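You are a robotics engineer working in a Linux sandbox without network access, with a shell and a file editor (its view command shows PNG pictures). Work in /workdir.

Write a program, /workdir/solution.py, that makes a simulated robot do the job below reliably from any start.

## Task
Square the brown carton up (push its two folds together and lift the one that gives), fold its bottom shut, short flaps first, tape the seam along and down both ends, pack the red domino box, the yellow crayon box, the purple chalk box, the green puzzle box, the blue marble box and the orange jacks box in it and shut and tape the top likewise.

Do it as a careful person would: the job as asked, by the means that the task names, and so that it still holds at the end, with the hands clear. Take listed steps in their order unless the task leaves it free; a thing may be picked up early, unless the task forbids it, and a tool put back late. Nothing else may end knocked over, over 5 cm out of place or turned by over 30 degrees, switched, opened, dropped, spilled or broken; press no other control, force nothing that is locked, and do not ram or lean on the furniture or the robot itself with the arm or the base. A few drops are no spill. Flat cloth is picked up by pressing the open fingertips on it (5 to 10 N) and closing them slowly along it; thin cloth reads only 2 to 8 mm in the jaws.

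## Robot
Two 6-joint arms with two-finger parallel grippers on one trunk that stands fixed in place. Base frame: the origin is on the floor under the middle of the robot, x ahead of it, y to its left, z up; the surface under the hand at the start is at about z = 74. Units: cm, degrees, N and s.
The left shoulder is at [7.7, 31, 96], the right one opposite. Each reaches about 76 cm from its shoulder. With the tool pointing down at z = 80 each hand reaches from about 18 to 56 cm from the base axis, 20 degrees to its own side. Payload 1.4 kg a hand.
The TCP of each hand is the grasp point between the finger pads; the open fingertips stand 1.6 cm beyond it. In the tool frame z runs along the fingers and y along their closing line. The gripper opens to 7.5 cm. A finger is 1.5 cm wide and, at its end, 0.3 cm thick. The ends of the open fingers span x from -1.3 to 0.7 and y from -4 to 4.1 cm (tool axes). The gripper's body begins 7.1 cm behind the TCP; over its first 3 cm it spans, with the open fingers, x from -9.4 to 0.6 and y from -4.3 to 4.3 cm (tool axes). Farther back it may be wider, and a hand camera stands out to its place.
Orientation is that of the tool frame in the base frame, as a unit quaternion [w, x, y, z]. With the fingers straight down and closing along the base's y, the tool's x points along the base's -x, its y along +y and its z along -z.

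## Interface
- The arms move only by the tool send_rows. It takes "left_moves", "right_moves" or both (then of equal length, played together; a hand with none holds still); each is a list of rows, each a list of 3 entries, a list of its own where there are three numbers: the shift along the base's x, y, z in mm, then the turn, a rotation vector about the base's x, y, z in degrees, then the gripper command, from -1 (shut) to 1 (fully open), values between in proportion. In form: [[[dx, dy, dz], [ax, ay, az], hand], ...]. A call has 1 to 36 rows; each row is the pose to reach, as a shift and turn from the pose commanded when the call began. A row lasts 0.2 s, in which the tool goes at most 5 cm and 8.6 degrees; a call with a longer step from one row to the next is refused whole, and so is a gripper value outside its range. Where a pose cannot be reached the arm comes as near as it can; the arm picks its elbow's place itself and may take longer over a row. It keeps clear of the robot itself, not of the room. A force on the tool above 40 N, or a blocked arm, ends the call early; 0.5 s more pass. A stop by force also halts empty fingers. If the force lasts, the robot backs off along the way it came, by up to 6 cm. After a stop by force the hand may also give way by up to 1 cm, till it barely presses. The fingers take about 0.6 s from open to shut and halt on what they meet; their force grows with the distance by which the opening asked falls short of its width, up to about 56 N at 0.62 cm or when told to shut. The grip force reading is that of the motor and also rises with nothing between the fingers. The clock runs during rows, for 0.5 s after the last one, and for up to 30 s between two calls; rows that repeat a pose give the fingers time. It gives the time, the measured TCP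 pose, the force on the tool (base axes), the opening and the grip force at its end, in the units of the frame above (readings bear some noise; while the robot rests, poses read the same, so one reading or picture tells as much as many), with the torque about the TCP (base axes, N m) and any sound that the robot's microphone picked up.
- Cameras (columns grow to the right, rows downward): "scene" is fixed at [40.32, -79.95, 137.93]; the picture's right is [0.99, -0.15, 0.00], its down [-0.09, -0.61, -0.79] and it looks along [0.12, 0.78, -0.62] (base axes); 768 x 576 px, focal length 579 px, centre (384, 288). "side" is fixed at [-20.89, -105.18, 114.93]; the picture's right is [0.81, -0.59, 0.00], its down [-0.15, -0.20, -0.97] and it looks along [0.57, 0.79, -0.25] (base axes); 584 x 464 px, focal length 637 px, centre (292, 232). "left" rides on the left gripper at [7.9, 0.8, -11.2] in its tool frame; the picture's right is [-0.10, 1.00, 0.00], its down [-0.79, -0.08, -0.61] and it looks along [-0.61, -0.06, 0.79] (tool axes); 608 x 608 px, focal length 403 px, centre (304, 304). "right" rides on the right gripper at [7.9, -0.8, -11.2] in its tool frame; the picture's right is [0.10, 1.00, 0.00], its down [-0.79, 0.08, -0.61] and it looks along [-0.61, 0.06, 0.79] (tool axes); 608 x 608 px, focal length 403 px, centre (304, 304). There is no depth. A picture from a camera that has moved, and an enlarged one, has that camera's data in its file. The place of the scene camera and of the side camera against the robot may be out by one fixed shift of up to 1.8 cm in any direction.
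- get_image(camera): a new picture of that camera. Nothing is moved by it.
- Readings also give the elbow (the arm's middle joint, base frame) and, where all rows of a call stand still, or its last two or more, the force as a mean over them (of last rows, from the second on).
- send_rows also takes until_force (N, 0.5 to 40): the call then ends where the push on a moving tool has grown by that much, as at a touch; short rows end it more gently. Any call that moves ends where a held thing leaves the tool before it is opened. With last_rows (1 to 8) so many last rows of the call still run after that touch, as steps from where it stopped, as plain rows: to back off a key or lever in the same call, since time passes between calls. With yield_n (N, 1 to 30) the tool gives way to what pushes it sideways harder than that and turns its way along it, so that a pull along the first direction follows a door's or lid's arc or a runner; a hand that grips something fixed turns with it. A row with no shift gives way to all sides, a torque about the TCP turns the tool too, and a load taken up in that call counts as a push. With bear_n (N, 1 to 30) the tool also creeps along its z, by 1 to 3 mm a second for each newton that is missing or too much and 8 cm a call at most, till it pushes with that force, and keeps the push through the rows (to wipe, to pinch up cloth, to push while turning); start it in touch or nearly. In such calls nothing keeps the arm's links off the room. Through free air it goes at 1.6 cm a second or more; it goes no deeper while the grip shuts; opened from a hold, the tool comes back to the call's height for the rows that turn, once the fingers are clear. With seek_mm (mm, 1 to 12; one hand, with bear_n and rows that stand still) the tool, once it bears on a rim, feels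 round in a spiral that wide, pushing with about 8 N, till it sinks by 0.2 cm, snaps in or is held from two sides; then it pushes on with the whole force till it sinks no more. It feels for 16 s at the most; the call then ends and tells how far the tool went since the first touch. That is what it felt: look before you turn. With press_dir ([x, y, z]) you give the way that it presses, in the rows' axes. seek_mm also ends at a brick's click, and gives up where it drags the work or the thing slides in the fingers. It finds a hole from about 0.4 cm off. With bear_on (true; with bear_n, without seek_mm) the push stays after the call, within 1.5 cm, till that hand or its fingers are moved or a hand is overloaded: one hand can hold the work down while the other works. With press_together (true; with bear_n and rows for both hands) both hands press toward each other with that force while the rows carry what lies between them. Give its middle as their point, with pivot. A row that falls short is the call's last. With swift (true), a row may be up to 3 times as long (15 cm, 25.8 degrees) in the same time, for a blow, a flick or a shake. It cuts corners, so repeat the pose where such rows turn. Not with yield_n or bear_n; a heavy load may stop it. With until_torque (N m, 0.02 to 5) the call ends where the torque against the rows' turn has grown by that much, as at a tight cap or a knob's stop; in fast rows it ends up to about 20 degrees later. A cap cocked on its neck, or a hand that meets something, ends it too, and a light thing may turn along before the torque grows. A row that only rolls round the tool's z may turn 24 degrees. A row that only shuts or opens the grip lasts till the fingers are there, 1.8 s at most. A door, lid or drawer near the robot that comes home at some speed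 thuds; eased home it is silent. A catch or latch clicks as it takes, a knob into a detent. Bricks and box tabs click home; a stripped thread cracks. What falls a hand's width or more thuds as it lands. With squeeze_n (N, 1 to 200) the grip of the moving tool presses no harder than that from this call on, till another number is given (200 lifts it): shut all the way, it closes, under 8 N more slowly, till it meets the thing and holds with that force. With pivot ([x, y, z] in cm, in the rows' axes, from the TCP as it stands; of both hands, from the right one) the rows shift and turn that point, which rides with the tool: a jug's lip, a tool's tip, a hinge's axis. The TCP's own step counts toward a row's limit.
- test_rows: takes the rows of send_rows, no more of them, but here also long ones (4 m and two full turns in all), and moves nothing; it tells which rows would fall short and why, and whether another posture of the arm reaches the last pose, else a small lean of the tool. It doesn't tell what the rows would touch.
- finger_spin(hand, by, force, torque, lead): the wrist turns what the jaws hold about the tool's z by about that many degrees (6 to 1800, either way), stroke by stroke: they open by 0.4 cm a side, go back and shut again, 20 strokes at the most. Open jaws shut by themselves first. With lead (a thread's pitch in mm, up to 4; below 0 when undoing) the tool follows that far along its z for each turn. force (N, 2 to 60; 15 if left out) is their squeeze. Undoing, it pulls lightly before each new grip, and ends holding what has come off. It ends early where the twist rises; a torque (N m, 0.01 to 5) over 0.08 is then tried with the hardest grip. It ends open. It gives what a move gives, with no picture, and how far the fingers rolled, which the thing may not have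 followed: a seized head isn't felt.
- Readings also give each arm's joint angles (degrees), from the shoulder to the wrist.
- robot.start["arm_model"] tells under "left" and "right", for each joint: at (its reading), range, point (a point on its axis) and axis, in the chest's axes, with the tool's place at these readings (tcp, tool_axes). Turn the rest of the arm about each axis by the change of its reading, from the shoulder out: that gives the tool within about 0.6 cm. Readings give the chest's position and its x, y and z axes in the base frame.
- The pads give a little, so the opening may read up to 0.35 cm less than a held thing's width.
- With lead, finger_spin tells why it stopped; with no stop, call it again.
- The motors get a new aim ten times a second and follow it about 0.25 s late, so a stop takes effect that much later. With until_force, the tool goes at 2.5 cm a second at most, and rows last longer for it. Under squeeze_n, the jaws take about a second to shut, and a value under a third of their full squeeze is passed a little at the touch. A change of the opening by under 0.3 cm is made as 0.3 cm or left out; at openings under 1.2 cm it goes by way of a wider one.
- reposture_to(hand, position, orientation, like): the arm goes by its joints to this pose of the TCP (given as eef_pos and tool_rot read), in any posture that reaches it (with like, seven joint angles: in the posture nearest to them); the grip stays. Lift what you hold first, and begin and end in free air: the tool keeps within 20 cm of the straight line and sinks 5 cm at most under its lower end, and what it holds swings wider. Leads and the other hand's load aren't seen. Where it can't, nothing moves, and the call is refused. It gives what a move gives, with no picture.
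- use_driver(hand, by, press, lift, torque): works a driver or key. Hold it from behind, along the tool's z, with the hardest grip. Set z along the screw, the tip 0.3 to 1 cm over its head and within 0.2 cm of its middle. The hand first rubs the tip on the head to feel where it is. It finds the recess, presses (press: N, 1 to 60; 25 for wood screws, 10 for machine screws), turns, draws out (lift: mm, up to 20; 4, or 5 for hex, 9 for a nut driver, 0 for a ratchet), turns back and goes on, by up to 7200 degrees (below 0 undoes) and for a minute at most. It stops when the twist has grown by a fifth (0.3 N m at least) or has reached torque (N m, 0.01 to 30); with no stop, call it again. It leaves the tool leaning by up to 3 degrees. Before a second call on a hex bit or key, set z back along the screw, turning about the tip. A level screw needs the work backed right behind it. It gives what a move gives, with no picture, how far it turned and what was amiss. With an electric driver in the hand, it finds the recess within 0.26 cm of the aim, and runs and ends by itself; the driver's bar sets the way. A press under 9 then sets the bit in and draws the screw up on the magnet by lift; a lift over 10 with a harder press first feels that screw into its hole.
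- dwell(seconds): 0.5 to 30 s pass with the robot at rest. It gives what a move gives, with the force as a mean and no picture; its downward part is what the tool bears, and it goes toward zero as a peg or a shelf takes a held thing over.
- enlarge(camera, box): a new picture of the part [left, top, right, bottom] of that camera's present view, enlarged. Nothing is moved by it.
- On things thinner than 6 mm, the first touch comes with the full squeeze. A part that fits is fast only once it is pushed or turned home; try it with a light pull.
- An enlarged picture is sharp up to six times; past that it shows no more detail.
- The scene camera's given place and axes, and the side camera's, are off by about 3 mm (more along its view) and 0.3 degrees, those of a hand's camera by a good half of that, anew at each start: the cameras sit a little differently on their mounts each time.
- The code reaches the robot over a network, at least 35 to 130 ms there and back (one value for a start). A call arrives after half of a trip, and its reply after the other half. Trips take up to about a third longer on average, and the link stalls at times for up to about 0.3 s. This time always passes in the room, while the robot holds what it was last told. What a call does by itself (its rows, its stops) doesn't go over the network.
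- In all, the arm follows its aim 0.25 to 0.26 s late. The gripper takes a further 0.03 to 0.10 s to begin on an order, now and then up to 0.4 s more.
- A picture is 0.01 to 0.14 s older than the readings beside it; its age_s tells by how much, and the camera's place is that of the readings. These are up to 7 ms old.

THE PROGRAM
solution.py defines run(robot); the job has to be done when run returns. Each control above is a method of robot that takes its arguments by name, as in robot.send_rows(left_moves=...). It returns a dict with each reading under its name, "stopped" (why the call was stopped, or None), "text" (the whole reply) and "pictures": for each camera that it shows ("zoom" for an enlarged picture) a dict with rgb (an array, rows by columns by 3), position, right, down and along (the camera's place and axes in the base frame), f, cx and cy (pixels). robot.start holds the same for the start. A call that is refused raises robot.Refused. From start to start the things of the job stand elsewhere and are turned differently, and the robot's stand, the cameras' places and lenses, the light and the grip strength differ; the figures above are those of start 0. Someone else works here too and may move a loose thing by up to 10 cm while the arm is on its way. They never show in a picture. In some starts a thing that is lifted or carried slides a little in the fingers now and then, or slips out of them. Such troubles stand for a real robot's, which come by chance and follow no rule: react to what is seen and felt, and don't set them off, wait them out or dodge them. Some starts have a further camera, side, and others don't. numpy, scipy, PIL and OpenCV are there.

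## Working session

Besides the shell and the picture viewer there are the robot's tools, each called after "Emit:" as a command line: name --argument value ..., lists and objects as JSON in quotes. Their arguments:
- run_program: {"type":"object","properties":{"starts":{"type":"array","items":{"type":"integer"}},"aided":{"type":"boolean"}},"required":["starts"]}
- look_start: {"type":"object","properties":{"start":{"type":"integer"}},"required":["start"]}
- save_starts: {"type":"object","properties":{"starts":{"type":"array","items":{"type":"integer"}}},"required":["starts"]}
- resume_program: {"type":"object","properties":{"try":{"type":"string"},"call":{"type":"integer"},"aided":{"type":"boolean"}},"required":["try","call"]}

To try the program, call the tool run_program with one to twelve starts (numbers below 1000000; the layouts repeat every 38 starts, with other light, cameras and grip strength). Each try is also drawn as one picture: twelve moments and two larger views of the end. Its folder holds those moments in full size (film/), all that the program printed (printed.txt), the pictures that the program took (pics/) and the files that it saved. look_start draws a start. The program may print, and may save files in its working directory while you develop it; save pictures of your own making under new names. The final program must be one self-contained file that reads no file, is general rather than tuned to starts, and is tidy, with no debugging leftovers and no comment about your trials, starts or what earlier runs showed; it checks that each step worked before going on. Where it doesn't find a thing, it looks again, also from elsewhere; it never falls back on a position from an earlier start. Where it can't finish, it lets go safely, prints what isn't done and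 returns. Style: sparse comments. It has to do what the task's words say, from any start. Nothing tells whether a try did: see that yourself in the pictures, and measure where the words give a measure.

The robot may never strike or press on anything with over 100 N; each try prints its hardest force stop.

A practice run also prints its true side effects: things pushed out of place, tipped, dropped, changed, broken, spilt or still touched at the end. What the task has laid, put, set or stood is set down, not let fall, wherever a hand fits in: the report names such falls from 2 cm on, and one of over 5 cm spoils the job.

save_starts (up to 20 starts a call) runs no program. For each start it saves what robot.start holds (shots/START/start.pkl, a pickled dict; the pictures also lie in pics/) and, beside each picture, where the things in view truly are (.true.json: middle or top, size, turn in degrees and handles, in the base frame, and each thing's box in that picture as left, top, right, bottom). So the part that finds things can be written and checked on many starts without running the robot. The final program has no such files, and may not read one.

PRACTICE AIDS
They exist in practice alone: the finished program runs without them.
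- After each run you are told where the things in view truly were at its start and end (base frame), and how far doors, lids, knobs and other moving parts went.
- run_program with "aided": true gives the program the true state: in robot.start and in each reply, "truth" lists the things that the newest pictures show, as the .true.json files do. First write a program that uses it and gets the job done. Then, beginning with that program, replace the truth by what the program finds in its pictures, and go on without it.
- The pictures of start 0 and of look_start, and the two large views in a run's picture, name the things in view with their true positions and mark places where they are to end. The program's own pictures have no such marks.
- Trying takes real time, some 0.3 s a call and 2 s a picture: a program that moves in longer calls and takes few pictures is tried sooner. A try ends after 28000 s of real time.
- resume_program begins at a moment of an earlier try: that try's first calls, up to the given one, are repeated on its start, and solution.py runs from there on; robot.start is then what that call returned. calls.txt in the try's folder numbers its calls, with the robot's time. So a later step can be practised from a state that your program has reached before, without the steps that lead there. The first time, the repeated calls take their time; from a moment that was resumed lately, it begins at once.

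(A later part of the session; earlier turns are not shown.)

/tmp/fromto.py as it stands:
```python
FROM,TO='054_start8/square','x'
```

```bash
cd /workdir; wc -l src2/*; cat src2/i_job.py
```

```text
  208 src2/a_kin.py
  283 src2/b_see.py
   51 src2/c_things.py
  332 src2/d_bot.py
   76 src2/e_cal.py
  143 src2/f_look.py
  354 src2/g_hand.py
  130 src2/h_gun.py
  307 src2/i_job.py
 1884 total


# ---------------------------------------------------------------- the job

class Job(Gunner):
    """The steps of the job."""

    def make_room(self):
        """Chooses the place to work at, and clears it and the carton's way there."""
        edge = max(next((x for x in range(10, 50) if self.table.inset([(x, y, TABLE)]) > 0), 32) for y in (-8, -20))
        self.spot = vec(np.clip(edge + 11, 43, 49), -13)
        start, end = self.where("carton"), placed(*(self.spot - (0, 11)), -90)
        self.zones = [block((-22.5, 22.5), (-14, 14), (-1, 9), None, blend(start, end, t)) for t in np.linspace(0, 1, 5)]
        self.zones.append(block((-16.5, 20), (-14.5, 14.5), (-1, 9), None, placed(*self.spot, -90)))
        self.stage_gun()
        for name in sorted(TOYS, key=lambda n: self.where(n)[0, 3]):
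            rim = apply(self.where(name), self.things[name][0].rows[:, 0])
            if any(zone.outside(rim).min() < 0 for zone in self.zones):
                self.move_toy(name, lambda: self.waiting_places(name))
        self.zones = self.zones[-2:]

    def waiting_places(self, name):
        places = self.free_places(name, np.arange(24, 66, 3), np.arange(-4, 42, 3), (-60, -20, 20, 90), self.zones)
        base = self.bot.arm["left"].base
        places.sort(key=lambda p: max(45, np.linalg.norm(p[1][:3, 3] - base)) / 8 - min(p[0], 4.5) + abs(p[1][1, 0]))
        return [T for room, T in places[:60] if room > 1]

    def see_sleeve(self, guess, angles, reach):
        """Finds the carton on its long wall, and the angle of its end walls; the guess is for the lower wall's middle."""
        def attempt(views, angle, T, reach):
            return locate(views, carton(0, angle), T @ pose((WIDE * cosd(angle), 0, 0)), reach, 2 * reach)

        self.bot.stand_back(apply(guess, carton(0).corners[::3]))
        views = [self.bot.view("scene", guess[:3, 3] + 6 * Z, 30)]
        seen = max((attempt(views, a, guess, reach) for a in angles), key=lambda s: s.merit)
        for step in (6, 3, 1):
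            wall = seen.shape.wall
            T = seen.T @ pose((-WIDE * cosd(wall), 0, 0))
            others = [attempt(views, a, T, 0.5) for a in (wall - step, wall + step) if a > 1]
            seen = max([seen] + others, key=lambda s: s.merit)
        self.things["carton"] = seen.shape, seen.T
        if not seen.sure:
            self.see_carton([carton(0, a) for a in (2, 25, 50, 70, 90, 110)], reach=4, free=HANDS)
        return self.things["carton"][0].wall

    def square(self):
        """Holds the left fold, and lifts the right one up and over, far enough for the creases to take."""
        bot, beyond = self.bot, 138
        for _ in range(4):
            shape, T = self.things["carton"]
            wall = self.see_sleeve(T @ pose((-WIDE * cosd(shape.wall), 0, 0)), (2, 25, 50, 70, 90), 3)
            if abs(wall - 90) <= 5:
                return
            if wall < 8:
                self.things["carton"] = FLAT, self.where("carton")
                self.lay_out(self.spot - (0, 11))
            elif wall > 50:
                beyond += 1.2 * (90 - wall)
            self.raise_fold(beyond)
        raise Failure("the carton does not stay square")

    def raise_fold(self, beyond):
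        bot, (shape, T) = self.bot, self.things["carton"]
        C = T @ pose((-WIDE * cosd(shape.wall), 0, 0))
        u, v = C[:3, 0], C[:3, 1]

        def finger(x, z, lean):
            return reaching(apply(C, (x, 0, z)), aim(leaning(u, lean), -v))

        def fold_at(angle, lean=28):
            deep = np.interp(angle, (2, 30), (0, 1))
            T = finger(LONG + 2 * WIDE * cosd(angle) + 0.5 * deep + slack, floor + 2 * WIDE * sind(angle), lean)
            return shifted(T, T[:3, 2] * (0.3 + 1.2 * deep))

        slack = floor = 0.0
        flat = shape.wall < 8
        bot.jaws(left=0, right=0, rows=2)
        self.approach(left=finger(-12.5, 6, 36), right=finger(28.5, 6, 28) if flat else shifted(fold_at(shape.wall), 3 * (u + Z)))
        bot.move(left=finger(-12.5, 1.2, 36), right=finger(28.5, 1.2, 28) if flat else shifted(fold_at(shape.wall), 2 * u), step=1.5)
        bot.settle(*HANDS)
        if flat:
            bot.move(left=finger(-12.5, 0, 36), right=finger(28.5, 0, 28), push=each(-3 * Z), rows=3)
            floor, low = bot.miss("right")[2], bot.miss("left")[2]
            bot.move(right=finger(28.5, floor + 0.3, 28), push={"right": 0 * Z}, rows=2)
            bot.settle("right", within=0.15)
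            bot.move(left=finger(-11, low, 36), right=finger(26, floor + 0.3, 28), rows=4,
                     push={"left": 4 * u - 3 * Z, "right": -4 * u})
            bot.press(left=9 * u - 3 * Z, right=-9 * u)
            stay, slack = bot.miss("left") @ u, bot.miss("right") @ u
            expect(abs(slack - stay) < 3, "the fingers have missed the carton's folds")
            bot.move(left=finger(stay - 11, low, 36), right=finger(26 + slack, floor + 2.8, 28), step=0.7)
            bot.press(left=27 * u - 3 * Z, right=-27 * u, rows=10)
        else:
            stay = low = 0.0
            bot.move(left=finger(-12.5, 0, 36), push={"left": -3 * Z}, rows=3)
            bot.move(left=finger(-11, 0, 36), right=fold_at(shape.wall), rows=4)
        for angle, force in ((20, 22), (30, 14), (45, 8), (60, 4), (75, 2), (88, 2)):
            if angle > shape.wall:
                bot.move(right=fold_at(angle), push={"left": force * u - 3 * Z, "right": -force * u}, step=1.0)
                expect(np.linalg.norm(bot.miss("right")) < 4, "the fold does not rise")
        bot.move(right=fold_at(97, 45), left=finger(stay - 11, low, 42), push={"right": -2 * u - 2 * Z}, step=1)
        bot.press(right=-1.5 * u - 9 * Z)
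        bot.move(left=[finger(-13, 1, 42), finger(-18, 5, 42), finger(-27, 10, 42)], push={"left": 0 * Z})
        for angle, lean, force in ((110, 40, 8), (122, 30, 6), (beyond, 20, 6)):
            bot.move(right=fold_at(min(angle, beyond), lean), push={"right": -u - force * Z}, step=1.0)
        bot.robot.dwell(seconds=6)
        bot.move(right=[fold_at(a, 25) for a in (125, 110, 95) if a < beyond], push={"right": -2 * Z}, step=1.5)
        bot.move(right=[shifted(fold_at(80, 25), 2 * u + Z), shifted(fold_at(80, 25), 5 * (u + Z))], push={"right": 0 * Z})
        self.things["carton"] = carton(0), shifted(C, -3 * u)

    def tumble(self, offset, after, place, quarter=90):
        """Clamps the end walls between three fingertips, lifts the carton and rolls its near side up."""
        bot, (before, T) = self.bot, self.things["carton"]
        start = T @ pose(before.middle * Z + offset)
        end = placed(*place, -90) @ pose(after.middle * Z, rot(X, -quarter)) @ pose(offset)
        corners = apply(inv(start) @ T, before.corners)
        low = min((corners @ rot(X, -a)[2]).min() for a in np.linspace(0, quarter, 7))
        lifted = [shifted(F, (TABLE + 1.8 - low - F[2, 3]) * Z) for F in (start, end)]
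        frames = [start] + [blend(*lifted, t) for t in np.linspace(0, 1, 7)] + [end]

        def grip(tilt, spin):
            toward = rot(X, -spin) @ Y
            return reaching(-(LONG + 0.3) * X, aim(X * cosd(tilt) + toward * sind(tilt), toward), vec(-1.3, 0, 1.6))

        def merit(G):
            room = min(self.clearance(apply(F @ G, outline(6.0)), ["carton"]) for F in (start, end))
            return min(bot.arm["left"].margin(*(F @ G for F in frames)) / 6, room, 2.5) + (start @ G)[2, 2] / 9

        G = max((grip(*angles) for angles in product((16, 22, 29, 35), (20, 28, 35, 43, 50))), key=merit)
        expect(merit(G) > 0, "the left hand has no room beside the carton")

        def hands(F, out, up=0.0):
            u, v = F[:3, 0], np.cross(Z, F[:3, 0])
            R = aim(leaning(-u, 45), -v * cosd(15) + (Z - u) * sind(15) * sind(45))
            right = reaching(F[:3, 3] + u * (LONG + 0.3 + out) + up * Z, R, vec(0.7, 0, 1.6))
            return {"left": shifted(F @ G, up * Z - out * u), "right": right}

        def squeeze(F):
            return {"left": 5.5 * F[:3, 0], "right": -5.5 * F[:3, 0]}

        bot.jaws(left=5.6, right=0, rows=2)
        self.approach(**hands(start, 4, 2))
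        bot.move(**hands(start, 1.2))
        bot.settle(*HANDS)
        bot.move(**hands(start, 0), push=squeeze(start), rows=6)
        out = (bot.miss("right") - bot.miss("left")) @ start[:3, 0] / 2
        expect(abs(out) < 1.5, "the fingers have missed the carton's end walls")
        bot.move(**hands(frames[1], out), step=1.0)
        bot.move(**{h: [hands(F, out)[h] for F in frames[2:-1]] for h in HANDS}, push=squeeze(end), step=1, turn=3.5)
        bot.move(**hands(end, out, -0.3), step=0.6)
        bot.move(**hands(end, 1.5, -0.3), push=each(0 * Z), rows=6)
        bot.move(**hands(end, 4.5, 2))
        self.see_carton([after, before], placed(*place, -90), 3, 8, HANDS)
        expect(self.things["carton"][0] is after, "the carton has not turned over")

    def stand(self):
        self.tumble(2.5 * Z, carton(-90), self.spot)

    def upper(self, flaps):
        """The standing carton's shape, with these angles of the flaps that are up."""
        if self.things["carton"][0].roll < 0:
            return carton(-90, 90, flaps, OPEN)
        return carton(90, 90, SHUT, flaps)

    def hinges(self):
        shape, T = self.things["carton"]
        return shifted(T, (shape.middle + HINGE - 0.1) * Z)

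    def fold_short_flaps(self, most):
        bot, B = self.bot, self.hinges()
        u = B[:3, 0]

        def inward(hand, angle):
            return bot.arm[hand].side * u * cosd(angle) - Z * sind(angle)

        def on_flap(hand, angle, off=0.5, radius=5.8):
            s = bot.arm[hand].side
            p = apply(B, (-s * LONG, 0, -BOARD)) + radius * inward(hand, angle - 90) - off * inward(hand, angle)
            return reaching(p, aim(leaning(s * u, np.interp(angle, (0, 45, 90, 135), (56, 40, 32, 22))), -s * u))

        bot.jaws(left=5, right=5, rows=2)
        self.approach(**both(on_flap, 0, 4))
        bot.settle(*HANDS)
        bot.move(**both(on_flap, 0))
        force = 2.0
        for angle in [*range(12, most, 16), most]:
            bot.move(**both(on_flap, angle), push={h: force * inward(h, angle) for h in HANDS}, step=1)
            lags = [-bot.miss(h) @ inward(h, angle) for h in HANDS]
            force = np.clip(force + 1.5 * np.mean(lags) + 0.3, 1, 8)
        bot.move(**{h: [on_flap(h, 90), on_flap(h, 60)] for h in HANDS}, push=each(0 * Z), step=1.5)
        bot.move(**both(on_flap, 30, 2, 9))
        expect(max(lags) < 2.5, "the short flaps do not fold")
        self.see_carton([self.upper((0, 65, 0, 65)), self.upper(OPEN)], reach=2)

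    def fold_far_flap(self):
        """Both hands pinch it at its root and turn it in; the right hand ends pressing it down."""
        bot, B = self.bot, self.hinges()
        u, v = B[:3, 0], B[:3, 1]

        def pinch(hand, angle, radius, x=5.8, lean=32, beyond=0.0, back=0.0, off=0.0, tilt=None):
            s = bot.arm[hand].side
            R = rot(u, angle if tilt is None else tilt) @ aim(leaning(s * u, lean), -s * u)
            p = apply(B, (-s * x, WIDE + beyond, 0)) + rot(u, angle) @ (radius * Z + off * v)
            return reaching(p - back * R[:, 2], R)

        def end_grip(angle, back=0.0):
            return pinch("left", angle, 5.5, x=8.2, lean=74, back=back)

        def pin(angle, off):
            return pinch("right", angle, 5.5, x=1.5, lean=45, off=off, tilt=5)

        bot.jaws(left=6, right=6)
        bot.move(**both(pinch, 15, 10.5, beyond=2.2))
        bot.settle(*HANDS)
        bot.move(**both(pinch, 15, 5, beyond=1), step=1.2)
        bot.move(**both(pinch, 15, 1.3), step=1)
        bot.settle(*HANDS, tries=1)
        bot.move(**both(pinch, 15, 0.8), opening=each(1.5), rows=6)
        bot.jaws(left=0, right=0, squeeze=25, rows=5)
        expect(all(0.1 < bot.width(h) < 1.2 for h in HANDS), "the fingers have missed the far flap")
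        bot.move(**both(pinch, 51, 0.8), push=each(-2.5 * Z), turn=3)
        bot.move(left=bot.goal("left"), opening={"left": 2}, push={"left": 0 * Z, "right": -5 * Z}, rows=3)
        bot.move(left=[pinch("left", 51, 4, x=7.5, lean=45), end_grip(51)], step=1.2, turn=5)
        bot.settle("left", tries=1)
        bot.jaws(left=0, rows=5)
        expect(0.1 < bot.width("left") < 1.2, "the fingers have missed the far flap's end")
        bot.press(left=-6 * Z, right=0 * Z)
        bot.jaws(right=2)
        bot.move(right=pinch("right", 51, 0.8, back=10), step=1.5)
        bot.move(left=end_grip(74), push={"left": -7 * Z}, turn=2.5)
        bot.jaws(right=0)
        bot.move(right=[shifted(bot.goal("right"), 3 * Z), pin(73, 4)])
        bot.settle("right")
        bot.move(right=pin(73, 0.3), step=1)
        bot.press(right=-13 * Z - 1.5 * v, left=0 * Z)
        bot.move(left=shifted(end_grip(74), 1.1 * Z), opening={"left": 3}, rows=5)
        bot.move(left=shifted(end_grip(74, 5), 1.1 * Z), step=1.2)
        bot.move(right=pin(90, 0.3), push={"right": -17 * Z}, step=0.5)
        bot.move(left=shifted(end_grip(74, 5), 9 * Z))
        expect(abs(bot.miss("right")[2]) < 1.3, "the far flap is not down")
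        self.see_carton([self.upper((0, 90, 90, 90)), self.upper((90, 90, 0, 90))], reach=2)

    def fold_near_flap(self):
        """The left hand pushes it over, and ends pressing on both long flaps."""
        bot, B = self.bot, self.hinges()
        u, v, arm = B[:3, 0], B[:3, 1], bot.arm["left"]
        pinned, drift, more = bot.miss("right") @ v, 0.0, 0.0

        def on_flap(angle, off=0.0):
            R = rot(u, np.interp(angle, (0, 90), (20, 0))) @ aim(leaning(u, 40), -u)
            arm.tip = vec(0.5, -1.8 * np.sign(R[:, 1] @ v), 1.6)
            return reaching(apply(B, (-3, drift - WIDE, 0)) + rot(u, -angle) @ (5.9 * Z - (0.4 + off) * v), R, arm.tip)

        bot.jaws(left=3.6)
        bot.travel("left", shifted(on_flap(0, 1.5), 5 * Z))
        bot.settle("left")
        bot.move(left=on_flap(0, 1.5), step=1.5)
        for angle, force in ((0, 1), (10, 3.5), (20, 5.5), (32, 6.5), (45, 7.5), (60, 8.5), (75, 9.5), (90, 11)):
            way = rot(u, -angle) @ v
            push = (force + more) * way
            bot.move(left=on_flap(angle), push={"left": push, "right": -19 * Z - v * (push @ v)}, step=1, rows=3)
            drift = bot.miss("right") @ v - pinned
            more = np.clip(more - 1.5 * (bot.tip("left") - apply(on_flap(angle), arm.tip)) @ way, -1, 5)
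        arm.tip = FINGERTIP
        bot.press(left=-24 * Z, right=-3 * Z)
        bot.move(right=shifted(bot.goal("right"), 5 * Z + 3 * u), push={"right": 0 * Z}, step=1)
        expect(abs(bot.tip("left")[2] - B[2, 3] - 0.7) < 1.3, "the long flaps are not down")
        self.see_carton([self.upper(SHUT)], reach=2, free=["right"])

    def hold_down(self, x):
        """The left hand presses on the seam, this far from its middle."""
        bot, B = self.bot, self.hinges()
        T = reaching(apply(B, (x, 0, 0.4)), aim(leaning(B[:3, 0], 40), -B[:3, 0]), vec(0.5, 0, 1.6))
        if np.any(bot.arm["left"].push):
            bot.move(left=shifted(bot.goal("left"), 2 * Z), push={"left": 0 * Z}, step=0.6)
        else:
            bot.jaws(left=3.6, rows=2)
            self.approach(left=shifted(T, 5 * Z))
        bot.move(left=shifted(T, 2.2 * Z))
        bot.move(left=T, push={"left": -12 * Z}, step=0.6)

    def tape_half(self):
        bot = self.bot
        first = bool(np.any(bot.arm["left"].push))
        self.pick_gun()
        if not first:
            self.hold_down(-8.5)
        self.strip(self.hinges(), lambda: self.hold_down(-8.5) if first else None)
        bot.move(left=shifted(bot.goal("left"), 4 * Z), push={"left": 0 * Z}, step=1)
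        self.feel_grip("right")
        self.put("right", self.gun_rest, 5.5)
        self.see_gun()
        self.see_carton([self.upper(SHUT)], reach=2, free=HANDS)

    def fold_and_tape(self, most):
        self.slide(self.spot)
        self.fold_short_flaps(most)
        self.fold_far_flap()
        self.fold_near_flap()
        self.tape_half()
        self.slide(self.spot, turn=180)
        self.tape_half()

    def turn_over(self):
        lying, upright = carton(-180, 90, SHUT, OPEN), carton(90, 90, SHUT, OPEN)
        self.tumble(vec(0, -2.5, 1.8), lying, self.spot + (2, -4))
        self.tumble(vec(0, -2, 2.5), upright, self.spot - (1, 9))
```

```bash
cd /workdir; cat src2/d_bot.py; cat go.sh mk.sh exp/f3.py
```

```text
# ---------------------------------------------------------------- motion

FINGER = np.array([(0.7, 0, 1.6), (-1.3, 0, 1.6), (0.7, 0.3, 1.6), (-1.3, 0.3, 1.6), (0.7, 0, -0.5), (-3.2, 0, -0.5),
                   (-1, 1.0, -0.5), (0.7, 0, -3), (-5.6, 0, -3), (-1.5, 2.0, -3), (0.7, 0, -6.5), (-8.8, 0, -6.5),
                   (-0.5, 3.3, -6.5), (-4, 3.5, -6.5)])
PALM = np.array([(x, y, z) for x in (-9.4, -4.4, 0.6) for y in (-4.5, 0, 4.5) for z in (-7.1, -11)])
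LENS, SIGHT = vec(7.9, 0, -11.2), unit(vec(-0.61, 0, 0.79))
FINGER_EDGES = [(0, 4), (4, 7), (7, 10), (1, 5), (5, 8), (8, 11), (2, 6), (3, 6), (6, 9), (9, 12), (9, 13), (13, 11)]
TRUNK = np.array([(0, y, 85, 11) for y in range(-36, 37, 9)] + [(0, 0, z, 8) for z in range(95, 140, 9)], float)


@lru_cache(maxsize=None)
def outline(opening):
    """Points strewn over the hand, in the tool's frame."""
    finger = np.vstack([np.linspace(FINGER[i], FINGER[j], 4) for i, j in FINGER_EDGES]) + (0, opening / 2, 0)
    camera = LENS + 1.6 * np.vstack([np.eye(3), -np.eye(3)])
    neck = [(-4.4 + 3.8 * cosd(a), 3.8 * sind(a), z) for a in range(0, 360, 45) for z in (-14, -18)]
    return np.vstack([finger, finger * (1, -1, 1), PALM, camera, np.linspace(LENS, (1, 0, -12), 4), neck])


class Arm(Linkage):
    """What one arm is meant to do, and the command that makes its soft joints do it."""

    def __init__(self, hand):
        super().__init__(hand)
        self.name, self.nominal, self.mount = hand, Linkage(hand), np.zeros(6)
        self.goal = self.sent = self.turning = None
        self.opening, self.push, self.way, self.trim = 7.5, np.zeros(3), np.zeros(6), np.zeros(6)
        self.lag = np.array([-STICTION, STICTION])
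        self.carry()

    def carry(self, shape=None, grip=np.eye(4), weight=0.0, tip=FINGERTIP):
        """What the hand holds, the tool's pose in that thing's frame, its weight and the tool's point that counts."""
        self.load = apply(inv(grip), shape.rows[::3, 0]) if shape else np.zeros((0, 3))
        self.grip, self.weight, self.tip = grip, weight, tip

    def command(self, T, push):
        q = self.ik(T)[0]
        moved = np.abs(q - self.turning) > 0.15
        self.way = np.where(moved, np.sign(q - self.turning), self.way)
        self.turning = np.where(moved, q, self.turning)
        lead = self.give(q, push, self.tip)
        if self.weight:
            lead += self.give(q, Z * self.weight, apply(inv(self.grip), 2.5 * Z))
        q = np.clip(q + lead + self.trim + np.where(self.way > 0, self.lag[1], self.lag[0]), Q_LOW, Q_HIGH)
        q[2] = max(q[2], FORE_BEND + 6)
        return self.nominal.fk(q)

    def learn(self, before, now):
        """Notes by how much each joint has stopped short of its command, after a move through free air."""
        short = np.clip(self.nominal.ik(self.sent)[0] - now, -2.5, 2.5)
        for side, sign in enumerate((-1, 1)):
            telling = (self.way == sign) & ((now - before) * sign > 2)
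            self.lag[side] += 0.35 * telling * (short - self.lag[side])

    def pieces(self, q, opening):
        """The arm as convex pieces, each of points and a radius."""
        shoulder, elbow, pitch, wrist, T = self.chain(q)
        fingers = [(apply(T, (FINGER + (0, opening / 2, 0)) * (1, s, 1)), 0.0) for s in (-1, 1)]
        links = ((apply(T, (-4.4, 0, -12)), wrist, 3.8, 2), (wrist, pitch, 4.6, 3), (pitch, elbow, 3.8, 6),
                 (elbow, shoulder, 4.3, 6), (apply(T, LENS), apply(T, (1, 0, -13)), 1.6, 3))
        return fingers + [(apply(T, PALM), 0.0)] + [(np.linspace(a, b, n), r) for a, b, r, n in links]

    def balls(self, q, opening=None):
        pieces = self.pieces(q, self.opening if opening is None else opening) + [(apply(self.fk(q), self.load), 0.0)]
        return np.vstack([np.column_stack([pts, np.full(len(pts), r)]) for pts, r in pieces])


def distance(balls, others):
    return (np.linalg.norm(balls[:, None, :3] - others[:, :3], axis=2) - balls[:, 3:] - others[:, 3]).min()


class Bot:
    """Moves the hands through poses given in the base frame, and takes pictures."""

    def __init__(self, robot):
        self.robot, self.last, self.heard = robot, robot.start, ""
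        self.arm = {h: Arm(h) for h in HANDS}
        self.scene, self.scene_error = robot.start["pictures"]["scene"], np.zeros(6)
        self.obstacles, self.gains = {}, {}
        for h, arm in self.arm.items():
            arm.opening, arm.turning = self.width(h), self.joints(h)
            arm.sent, arm.goal = self.reported(h), self.read(h)

    def reported(self, hand):
        w, x, y, z = self.last[hand + "_tool_rot"]
        return pose(self.last[hand + "_eef_pos"], Rotation.from_quat([x, y, z, w]).as_matrix())

    def joints(self, hand):
        return self.arm[hand].nominal.ik(self.reported(hand))[0]

    def read(self, hand):
        return self.arm[hand].fk(self.joints(hand))

    def goal(self, hand):
        return self.arm[hand].goal

    def width(self, hand):
        return float(self.last[hand + "_gripper_width"])

    def tip(self, hand):
        return apply(self.read(hand), self.arm[hand].tip)

    def miss(self, hand):
        return self.tip(hand) - apply(self.goal(hand), self.arm[hand].tip)

    def send(self, rows, opening=None, **options):
        """Sends commands as they are, splitting long steps. Returns the reason if they were cut short."""
        rows = {h: [self.arm[h].sent] + r for h, r in rows.items()}
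        fine = {h: [] for h in rows}
        for i in range(1, len(next(iter(rows.values())))):
            steps = np.array([gap(r[i - 1], r[i]) for r in rows.values()]) / (4.9, 8.4)
            n = max(1, int(np.ceil(steps.max())))
            for h, r in rows.items():
                fine[h] += [blend(r[i - 1], r[i], (k + 1) / n) for k in range(n)]
        count, grips = len(next(iter(fine.values()))), {}
        for h in fine:
            arm = self.arm[h]
            old, arm.opening = arm.opening, (opening or {}).get(h, arm.opening)
            grips[h] = np.clip(2 * np.linspace(old, arm.opening, count + 1)[1:] / 7.5 - 1, -1, 1)
        for first in range(0, count, 36):
            moves = {}
            for h, r in fine.items():
                arm = self.arm[h]
                moves[h + "_moves"] = [[(10 * (T[:3, 3] - arm.sent[:3, 3])).tolist(),
                                        to_rotvec(T[:3, :3] @ arm.sent[:3, :3].T).tolist(), float(grip)]
                                       for T, grip in zip(r[first:first + 36], grips[h][first:])]
                arm.sent = r[first:first + 36][-1]
            self.last = self.robot.send_rows(**moves, **options)
            self.heard += "".join(line for line in self.last["text"].splitlines() if line.startswith("heard"))
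            why = self.last["stopped"] or "; ".join(str(v) for k, v in self.last.items() if "out of reach" in k)
            if why:
                for h in fine:
                    arm = self.arm[h]
                    arm.sent, arm.goal, arm.push, arm.trim = self.reported(h), self.read(h), np.zeros(3), np.zeros(6)
                return why
        return None

    def play(self, poses, push=None, **options):
        """One row for each pose; a hand's push changes evenly to the new one on the way."""
        poses = {**{h: [self.goal(h)] for h in push or {}}, **poses}
        count, rows = max(len(p) for p in poses.values()), {}
        for h, path in poses.items():
            arm = self.arm[h]
            old, new = arm.push, np.asarray((push or {}).get(h, arm.push), float)
            rows[h] = [arm.command(path[min(i, len(path) - 1)], old + (new - old) * (i + 1) / count)
                       for i in range(count)]
            arm.goal, arm.push = path[-1], new
        why = self.send(rows, **options)
        if why:
            raise (Slipped if "left the tool" in why else Failure)(why)

    def move(self, step=2.5, turn=6.0, rows=1, **ways):
        """Straight lines through each hand's waypoints; the hands pass their waypoints together."""
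        options = {k: ways.pop(k) for k in list(ways) if k not in HANDS}
        ways = {h: [self.goal(h)] + (w if isinstance(w, list) else [w]) for h, w in ways.items()}
        poses = {h: [] for h in ways}
        for i in range(1, max(len(w) for w in ways.values())):
            ends = {h: (w[min(i - 1, len(w) - 1)], w[min(i, len(w) - 1)]) for h, w in ways.items()}
            n = max(max(gap(*e)[0] / step, gap(*e)[1] / turn) for e in ends.values())
            n = max(rows, int(np.ceil(n - 1e-6)))
            for h, e in ends.items():
                poses[h] += [self.arm[h].eased(blend(*e, (k + 1) / n), self.arm[h].tip) for k in range(n)]
        if not options and not any(np.any(self.arm[h].push) for h in poses):
            poses = {h: path + path[-1:] * 2 for h, path in poses.items()}
        self.play(poses, **options)

    def press(self, rows=4, **forces):
        self.play({h: [self.goal(h)] * rows for h in forces}, forces)

    def settle(self, *hands, within=0.2, tries=3):
        """In free air: trims the commands until the tips are where they are meant to be."""
        for _ in range(tries):
            off = [h for h in hands if np.linalg.norm(self.miss(h)) > within]
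            if not off:
                break
            for h in off:
                arm = self.arm[h]
                error = arm.ik(arm.goal)[0] - self.joints(h)
                error[np.abs(error) < 0.2 * STICTION + 0.05] = 0
                reverse = error * arm.way < 0
                arm.trim = np.clip(arm.trim + np.where(reverse, 0.3, 0.9) * error, -2.5, 2.5)
                arm.way = np.where(error != 0, np.sign(error), arm.way)
            self.play({h: [self.goal(h)] * 2 for h in off})

    def jaws(self, rows=4, squeeze=None, **widths):
        """Sets the openings, in cm."""
        for h, w in widths.items():
            self.arm[h].opening = w
        options = {} if squeeze is None else {"squeeze_n": squeeze}
        self.send({h: [self.arm[h].sent] * rows for h in widths}, **options)

    def room(self, hand, q, opening=None, but=()):
        """How far the arm, at these joint angles, keeps from the table, the things, the trunk and the other arm."""
        other = self.arm[OTHER[hand]]
        balls = self.arm[hand].balls(q, opening)
        outer = balls[np.linalg.norm(balls[:, :3] - self.arm[hand].base, axis=1) > 20]
        gaps = [distance(balls, other.balls(other.ik(other.goal)[0])) - 1.5, distance(outer, TRUNK)]
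        gaps += [(shape.clearance(apply(inv(T), balls[:, :3])) - balls[:, 3]).min()
                 for name, (shape, T) in self.obstacles.items() if name not in but]
        return min(gaps + ([] if "table" in but else [(balls[:, 2] - balls[:, 3]).min() - TABLE - 3]))

    def route(self, hand, stations, step):
        arm, path = self.arm[hand], [stations[0]]
        for a, b in zip(stations, stations[1:]):
            probe = [arm.fk(a + (b - a) * t) for t in np.linspace(0, 1, 5)]
            n = 4 * max(max(gap(A, B)[0] / step, gap(A, B)[1] / (2 * step)) for A, B in zip(probe, probe[1:]))
            path += list(np.linspace(a, b, int(np.ceil(n)) + 1)[1:])
        return path

    def travel(self, hand, goal, step=3.5):
        """Goes by the joints, over or round whatever is in the way."""
        arm = self.arm[hand]
        ends = [self.goal(hand), arm.eased(goal, arm.tip)]
        if arm.margin(ends[1]) < -1:
            raise Failure(f"the {hand} hand cannot reach {goal[:3, 3].round()}")
        qs = [arm.ik(T)[0] for T in ends]
        tight = [min(self.room(hand, q), 2.5) - 0.3 for q in qs]

        def aside(T, up, back):
            U = shifted(T, up * Z + back * unit((arm.base - T[:3, 3]) * (1, 1, 0)))
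            return arm.ik(arm.eased(U, arm.tip))[0]

        def slack(path, floor):
            least = np.inf
            for i, q in enumerate(path):
                wanted = min(2.5, tight[0] + 0.5 * i, tight[1] + 0.5 * (len(path) - 1 - i))
                least = min(least, self.room(hand, q) - wanted)
                if least < floor:
                    break
            return least

        detours = [(0, 0), (5, 0), (10, 0), (16, 2), (3, 9), (11, 10), (20, 10), (8, 18)]
        best = (-np.inf, None)
        for first, second in sorted(((a, b) for a in detours for b in detours), key=lambda p: np.sum(p)):
            vias = [aside(T, *d) for T, d in zip(ends, (first, second)) if any(d)]
            if all((q > Q_LOW).all() and (q < Q_HIGH).all() for q in vias):
                path = self.route(hand, [qs[0], *vias, qs[1]], step)
                best = max(best, (slack(path, best[0]), path), key=lambda b: b[0])
                if best[0] >= 0:
                    break
        if best[0] < -2:
            raise Failure(f"the {hand} hand finds no free way to {goal[:3, 3].round()}")
        arm.trim = np.zeros(6)
        self.play({hand: [arm.fk(q) for q in best[1][1:]] + [ends[1]] * 3})
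        if not arm.weight:
            arm.learn(best[1][max(-5, -len(best[1]))], self.joints(hand))

    def veil(self, hand, q, points):
        """The share of the points that the arm, at these joint angles, hides from the scene camera."""
        balls, eye = self.arm[hand].balls(q), np.asarray(self.scene["position"])
        rays = (points - eye) / np.linalg.norm(points - eye, axis=1, keepdims=True)
        off = np.linalg.norm(np.cross(balls[:, None, :3] - eye, rays), axis=2)
        return (off < 1.25 * balls[:, 3:] + 2.5).any(0).mean()

    def rests(self, hand):
        """Joint angles at which the hand is up and out of the way."""
        arm = self.arm[hand]
        turns = [rot(Z, arm.side * azimuth) for azimuth in range(-30, 76, 15)]
        poses = [pose(arm.base + R @ vec(r, 0, 6), R @ aim(leaning(X, 10), -X)) for R in turns for r in (19, 28)]
        return [q for q, _ in map(arm.ik, poses) if self.room(hand, q) > 5]

    def stand_back(self, points, hands=HANDS):
        """Takes the hands up and out of the scene camera's way to the points."""
        for h in hands:
            arm = self.arm[h]
            now = arm.ik(arm.goal)[0]
            choices = [now] * int(self.room(h, now) > 3) + self.rests(h)
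            if choices:
                q = min(choices, key=lambda q: self.veil(h, q, points) + 0.002 * gap(arm.fk(q), arm.goal)[0])
                if q is not now:
                    self.travel(h, arm.fk(q))

    def make_way(self, hand, *poses):
        """Takes the other arm back if it is near the hand's way through these poses."""
        arm, other = self.arm[hand], self.arm[OTHER[hand]]
        stations = [arm.ik(arm.eased(T, arm.tip))[0] for T in (arm.goal, *poses)]
        way = np.vstack([arm.balls(a + t * (b - a)) for a, b in zip(stations, stations[1:]) for t in (0.5, 0.75, 1)])
        if not np.any(other.push) and distance(way, other.balls(other.ik(other.goal)[0])) < 6:
            rest = max(self.rests(other.name), default=None,
                       key=lambda q: min(12, distance(way, other.balls(q))) - 0.02 * gap(other.fk(q), other.goal)[0])
            if rest is not None:
                self.travel(other.name, other.fk(rest))

    def picture(self, camera, around=None, radius=0.0):
        """A new picture; of the scene camera, enlarged about a point."""
        if camera in HANDS:
            self.last = self.robot.dwell(seconds=0.5)
        if around is None or camera != "scene":
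            return self.robot.get_image(camera=camera)["pictures"][camera]
        whole = View(self.scene, camera_pose(self.scene))
        height, width = whole.free.shape
        half = np.array([4 / 3, 1]) * whole.f * radius / np.linalg.norm(around - whole.T[:3, 3])
        half *= min(1.0, width / 2 / half[0], height / 2 / half[1])
        middle = np.clip(whole.project(around), half, (width, height) - half)
        box = [int(c) for c in (*(middle - half), *(middle + half))]
        return self.robot.enlarge(camera=camera, box=box)["pictures"]["zoom"]

    def lens(self, view):
        """The true pose of a view's camera, as far as the errors of the robot are known."""
        if view.camera not in HANDS:
            return nudged(view.given, self.scene_error)
        arm = self.arm[view.camera]
        return nudged(arm.fk(view.joints) @ inv(arm.nominal.fk(view.joints)) @ view.given, arm.mount)

    def view(self, camera, around=None, radius=0.0, picture=None):
        picture = picture or self.picture(camera, around, radius)
        view = View(picture, camera_pose(picture))
        view.camera, view.given = camera, view.T
        view.joints = self.joints(camera) if camera in HANDS else None
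        view.T = self.lens(view)
        for h, arm in self.arm.items():
            pieces = arm.pieces(self.joints(h), self.width(h))
            for pts, radius in pieces[:3] if h == camera else pieces:
                view.cover(pts, 1.25 * radius + (0.6 if h == camera else 1.2))
        if self.gains.get(camera) is None:
            self.gains[camera] = view.cast()
        view.develop(np.ones(3) if self.gains[camera] is None else self.gains[camera])
        return view


def camera_pose(picture):
    left, _, right = np.linalg.svd(np.column_stack([picture[k] for k in ("right", "down", "along")]).astype(float))
    return pose(picture["position"], left @ right)


def watching(target, eye, side):
    """The tool's pose with its camera at the eye and the target in the free upper half of the picture."""
    sight = rot(Y, 14) @ SIGHT
    return reaching(eye, aim(np.asarray(target) - eye, side) @ aim(sight, X).T, LENS)
#!/bin/bash
# usage: go.sh FROM|- TO [file]
cd /workdir; f=$([ "$1" = - ] && echo None || echo "'$1'"); echo "FROM,TO=$f,'$2'" > /tmp/fromto.py; ./mk.sh ${3:-exp/f3.py} /tmp/fromto.py
[ "$1" != - ] && grep "CHECKPOINT ${1#*/} " runs/${1%/*}/log.txt
#!/bin/bash
# usage: mk.sh exp/file.py  -> solution.py = src2/*.py + dev2 + file
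cd /workdir; cat src2/*.py exp/dev2.py "$@" > solution.py; python3 -m py_compile solution.py && echo built
STEPS=[('survey',lambda j:(j.calibrate(),j.survey(),report(j))),('room',lambda j:(j.make_room(),report(j))),('square',lambda j:j.square()),('stand',lambda j:j.stand()),
 ('short',lambda j:(j.slide(j.spot),j.fold_short_flaps(120))),('far',lambda j:j.fold_far_flap()),('near',lambda j:j.fold_near_flap()),('half',lambda j:j.tape_half()),
 ('turned',lambda j:j.slide(j.spot,turn=180)),('taped',lambda j:j.tape_half()),('upright',lambda j:j.turn_over())]
def main(robot):
    j=begin(robot,FROM); names=[n for n,_ in STEPS]
    for name,f in STEPS[names.index(FROM.split('/')[1])+1 if FROM else 0:names.index(TO)+1]: f(j); checkpoint(j,name)
```

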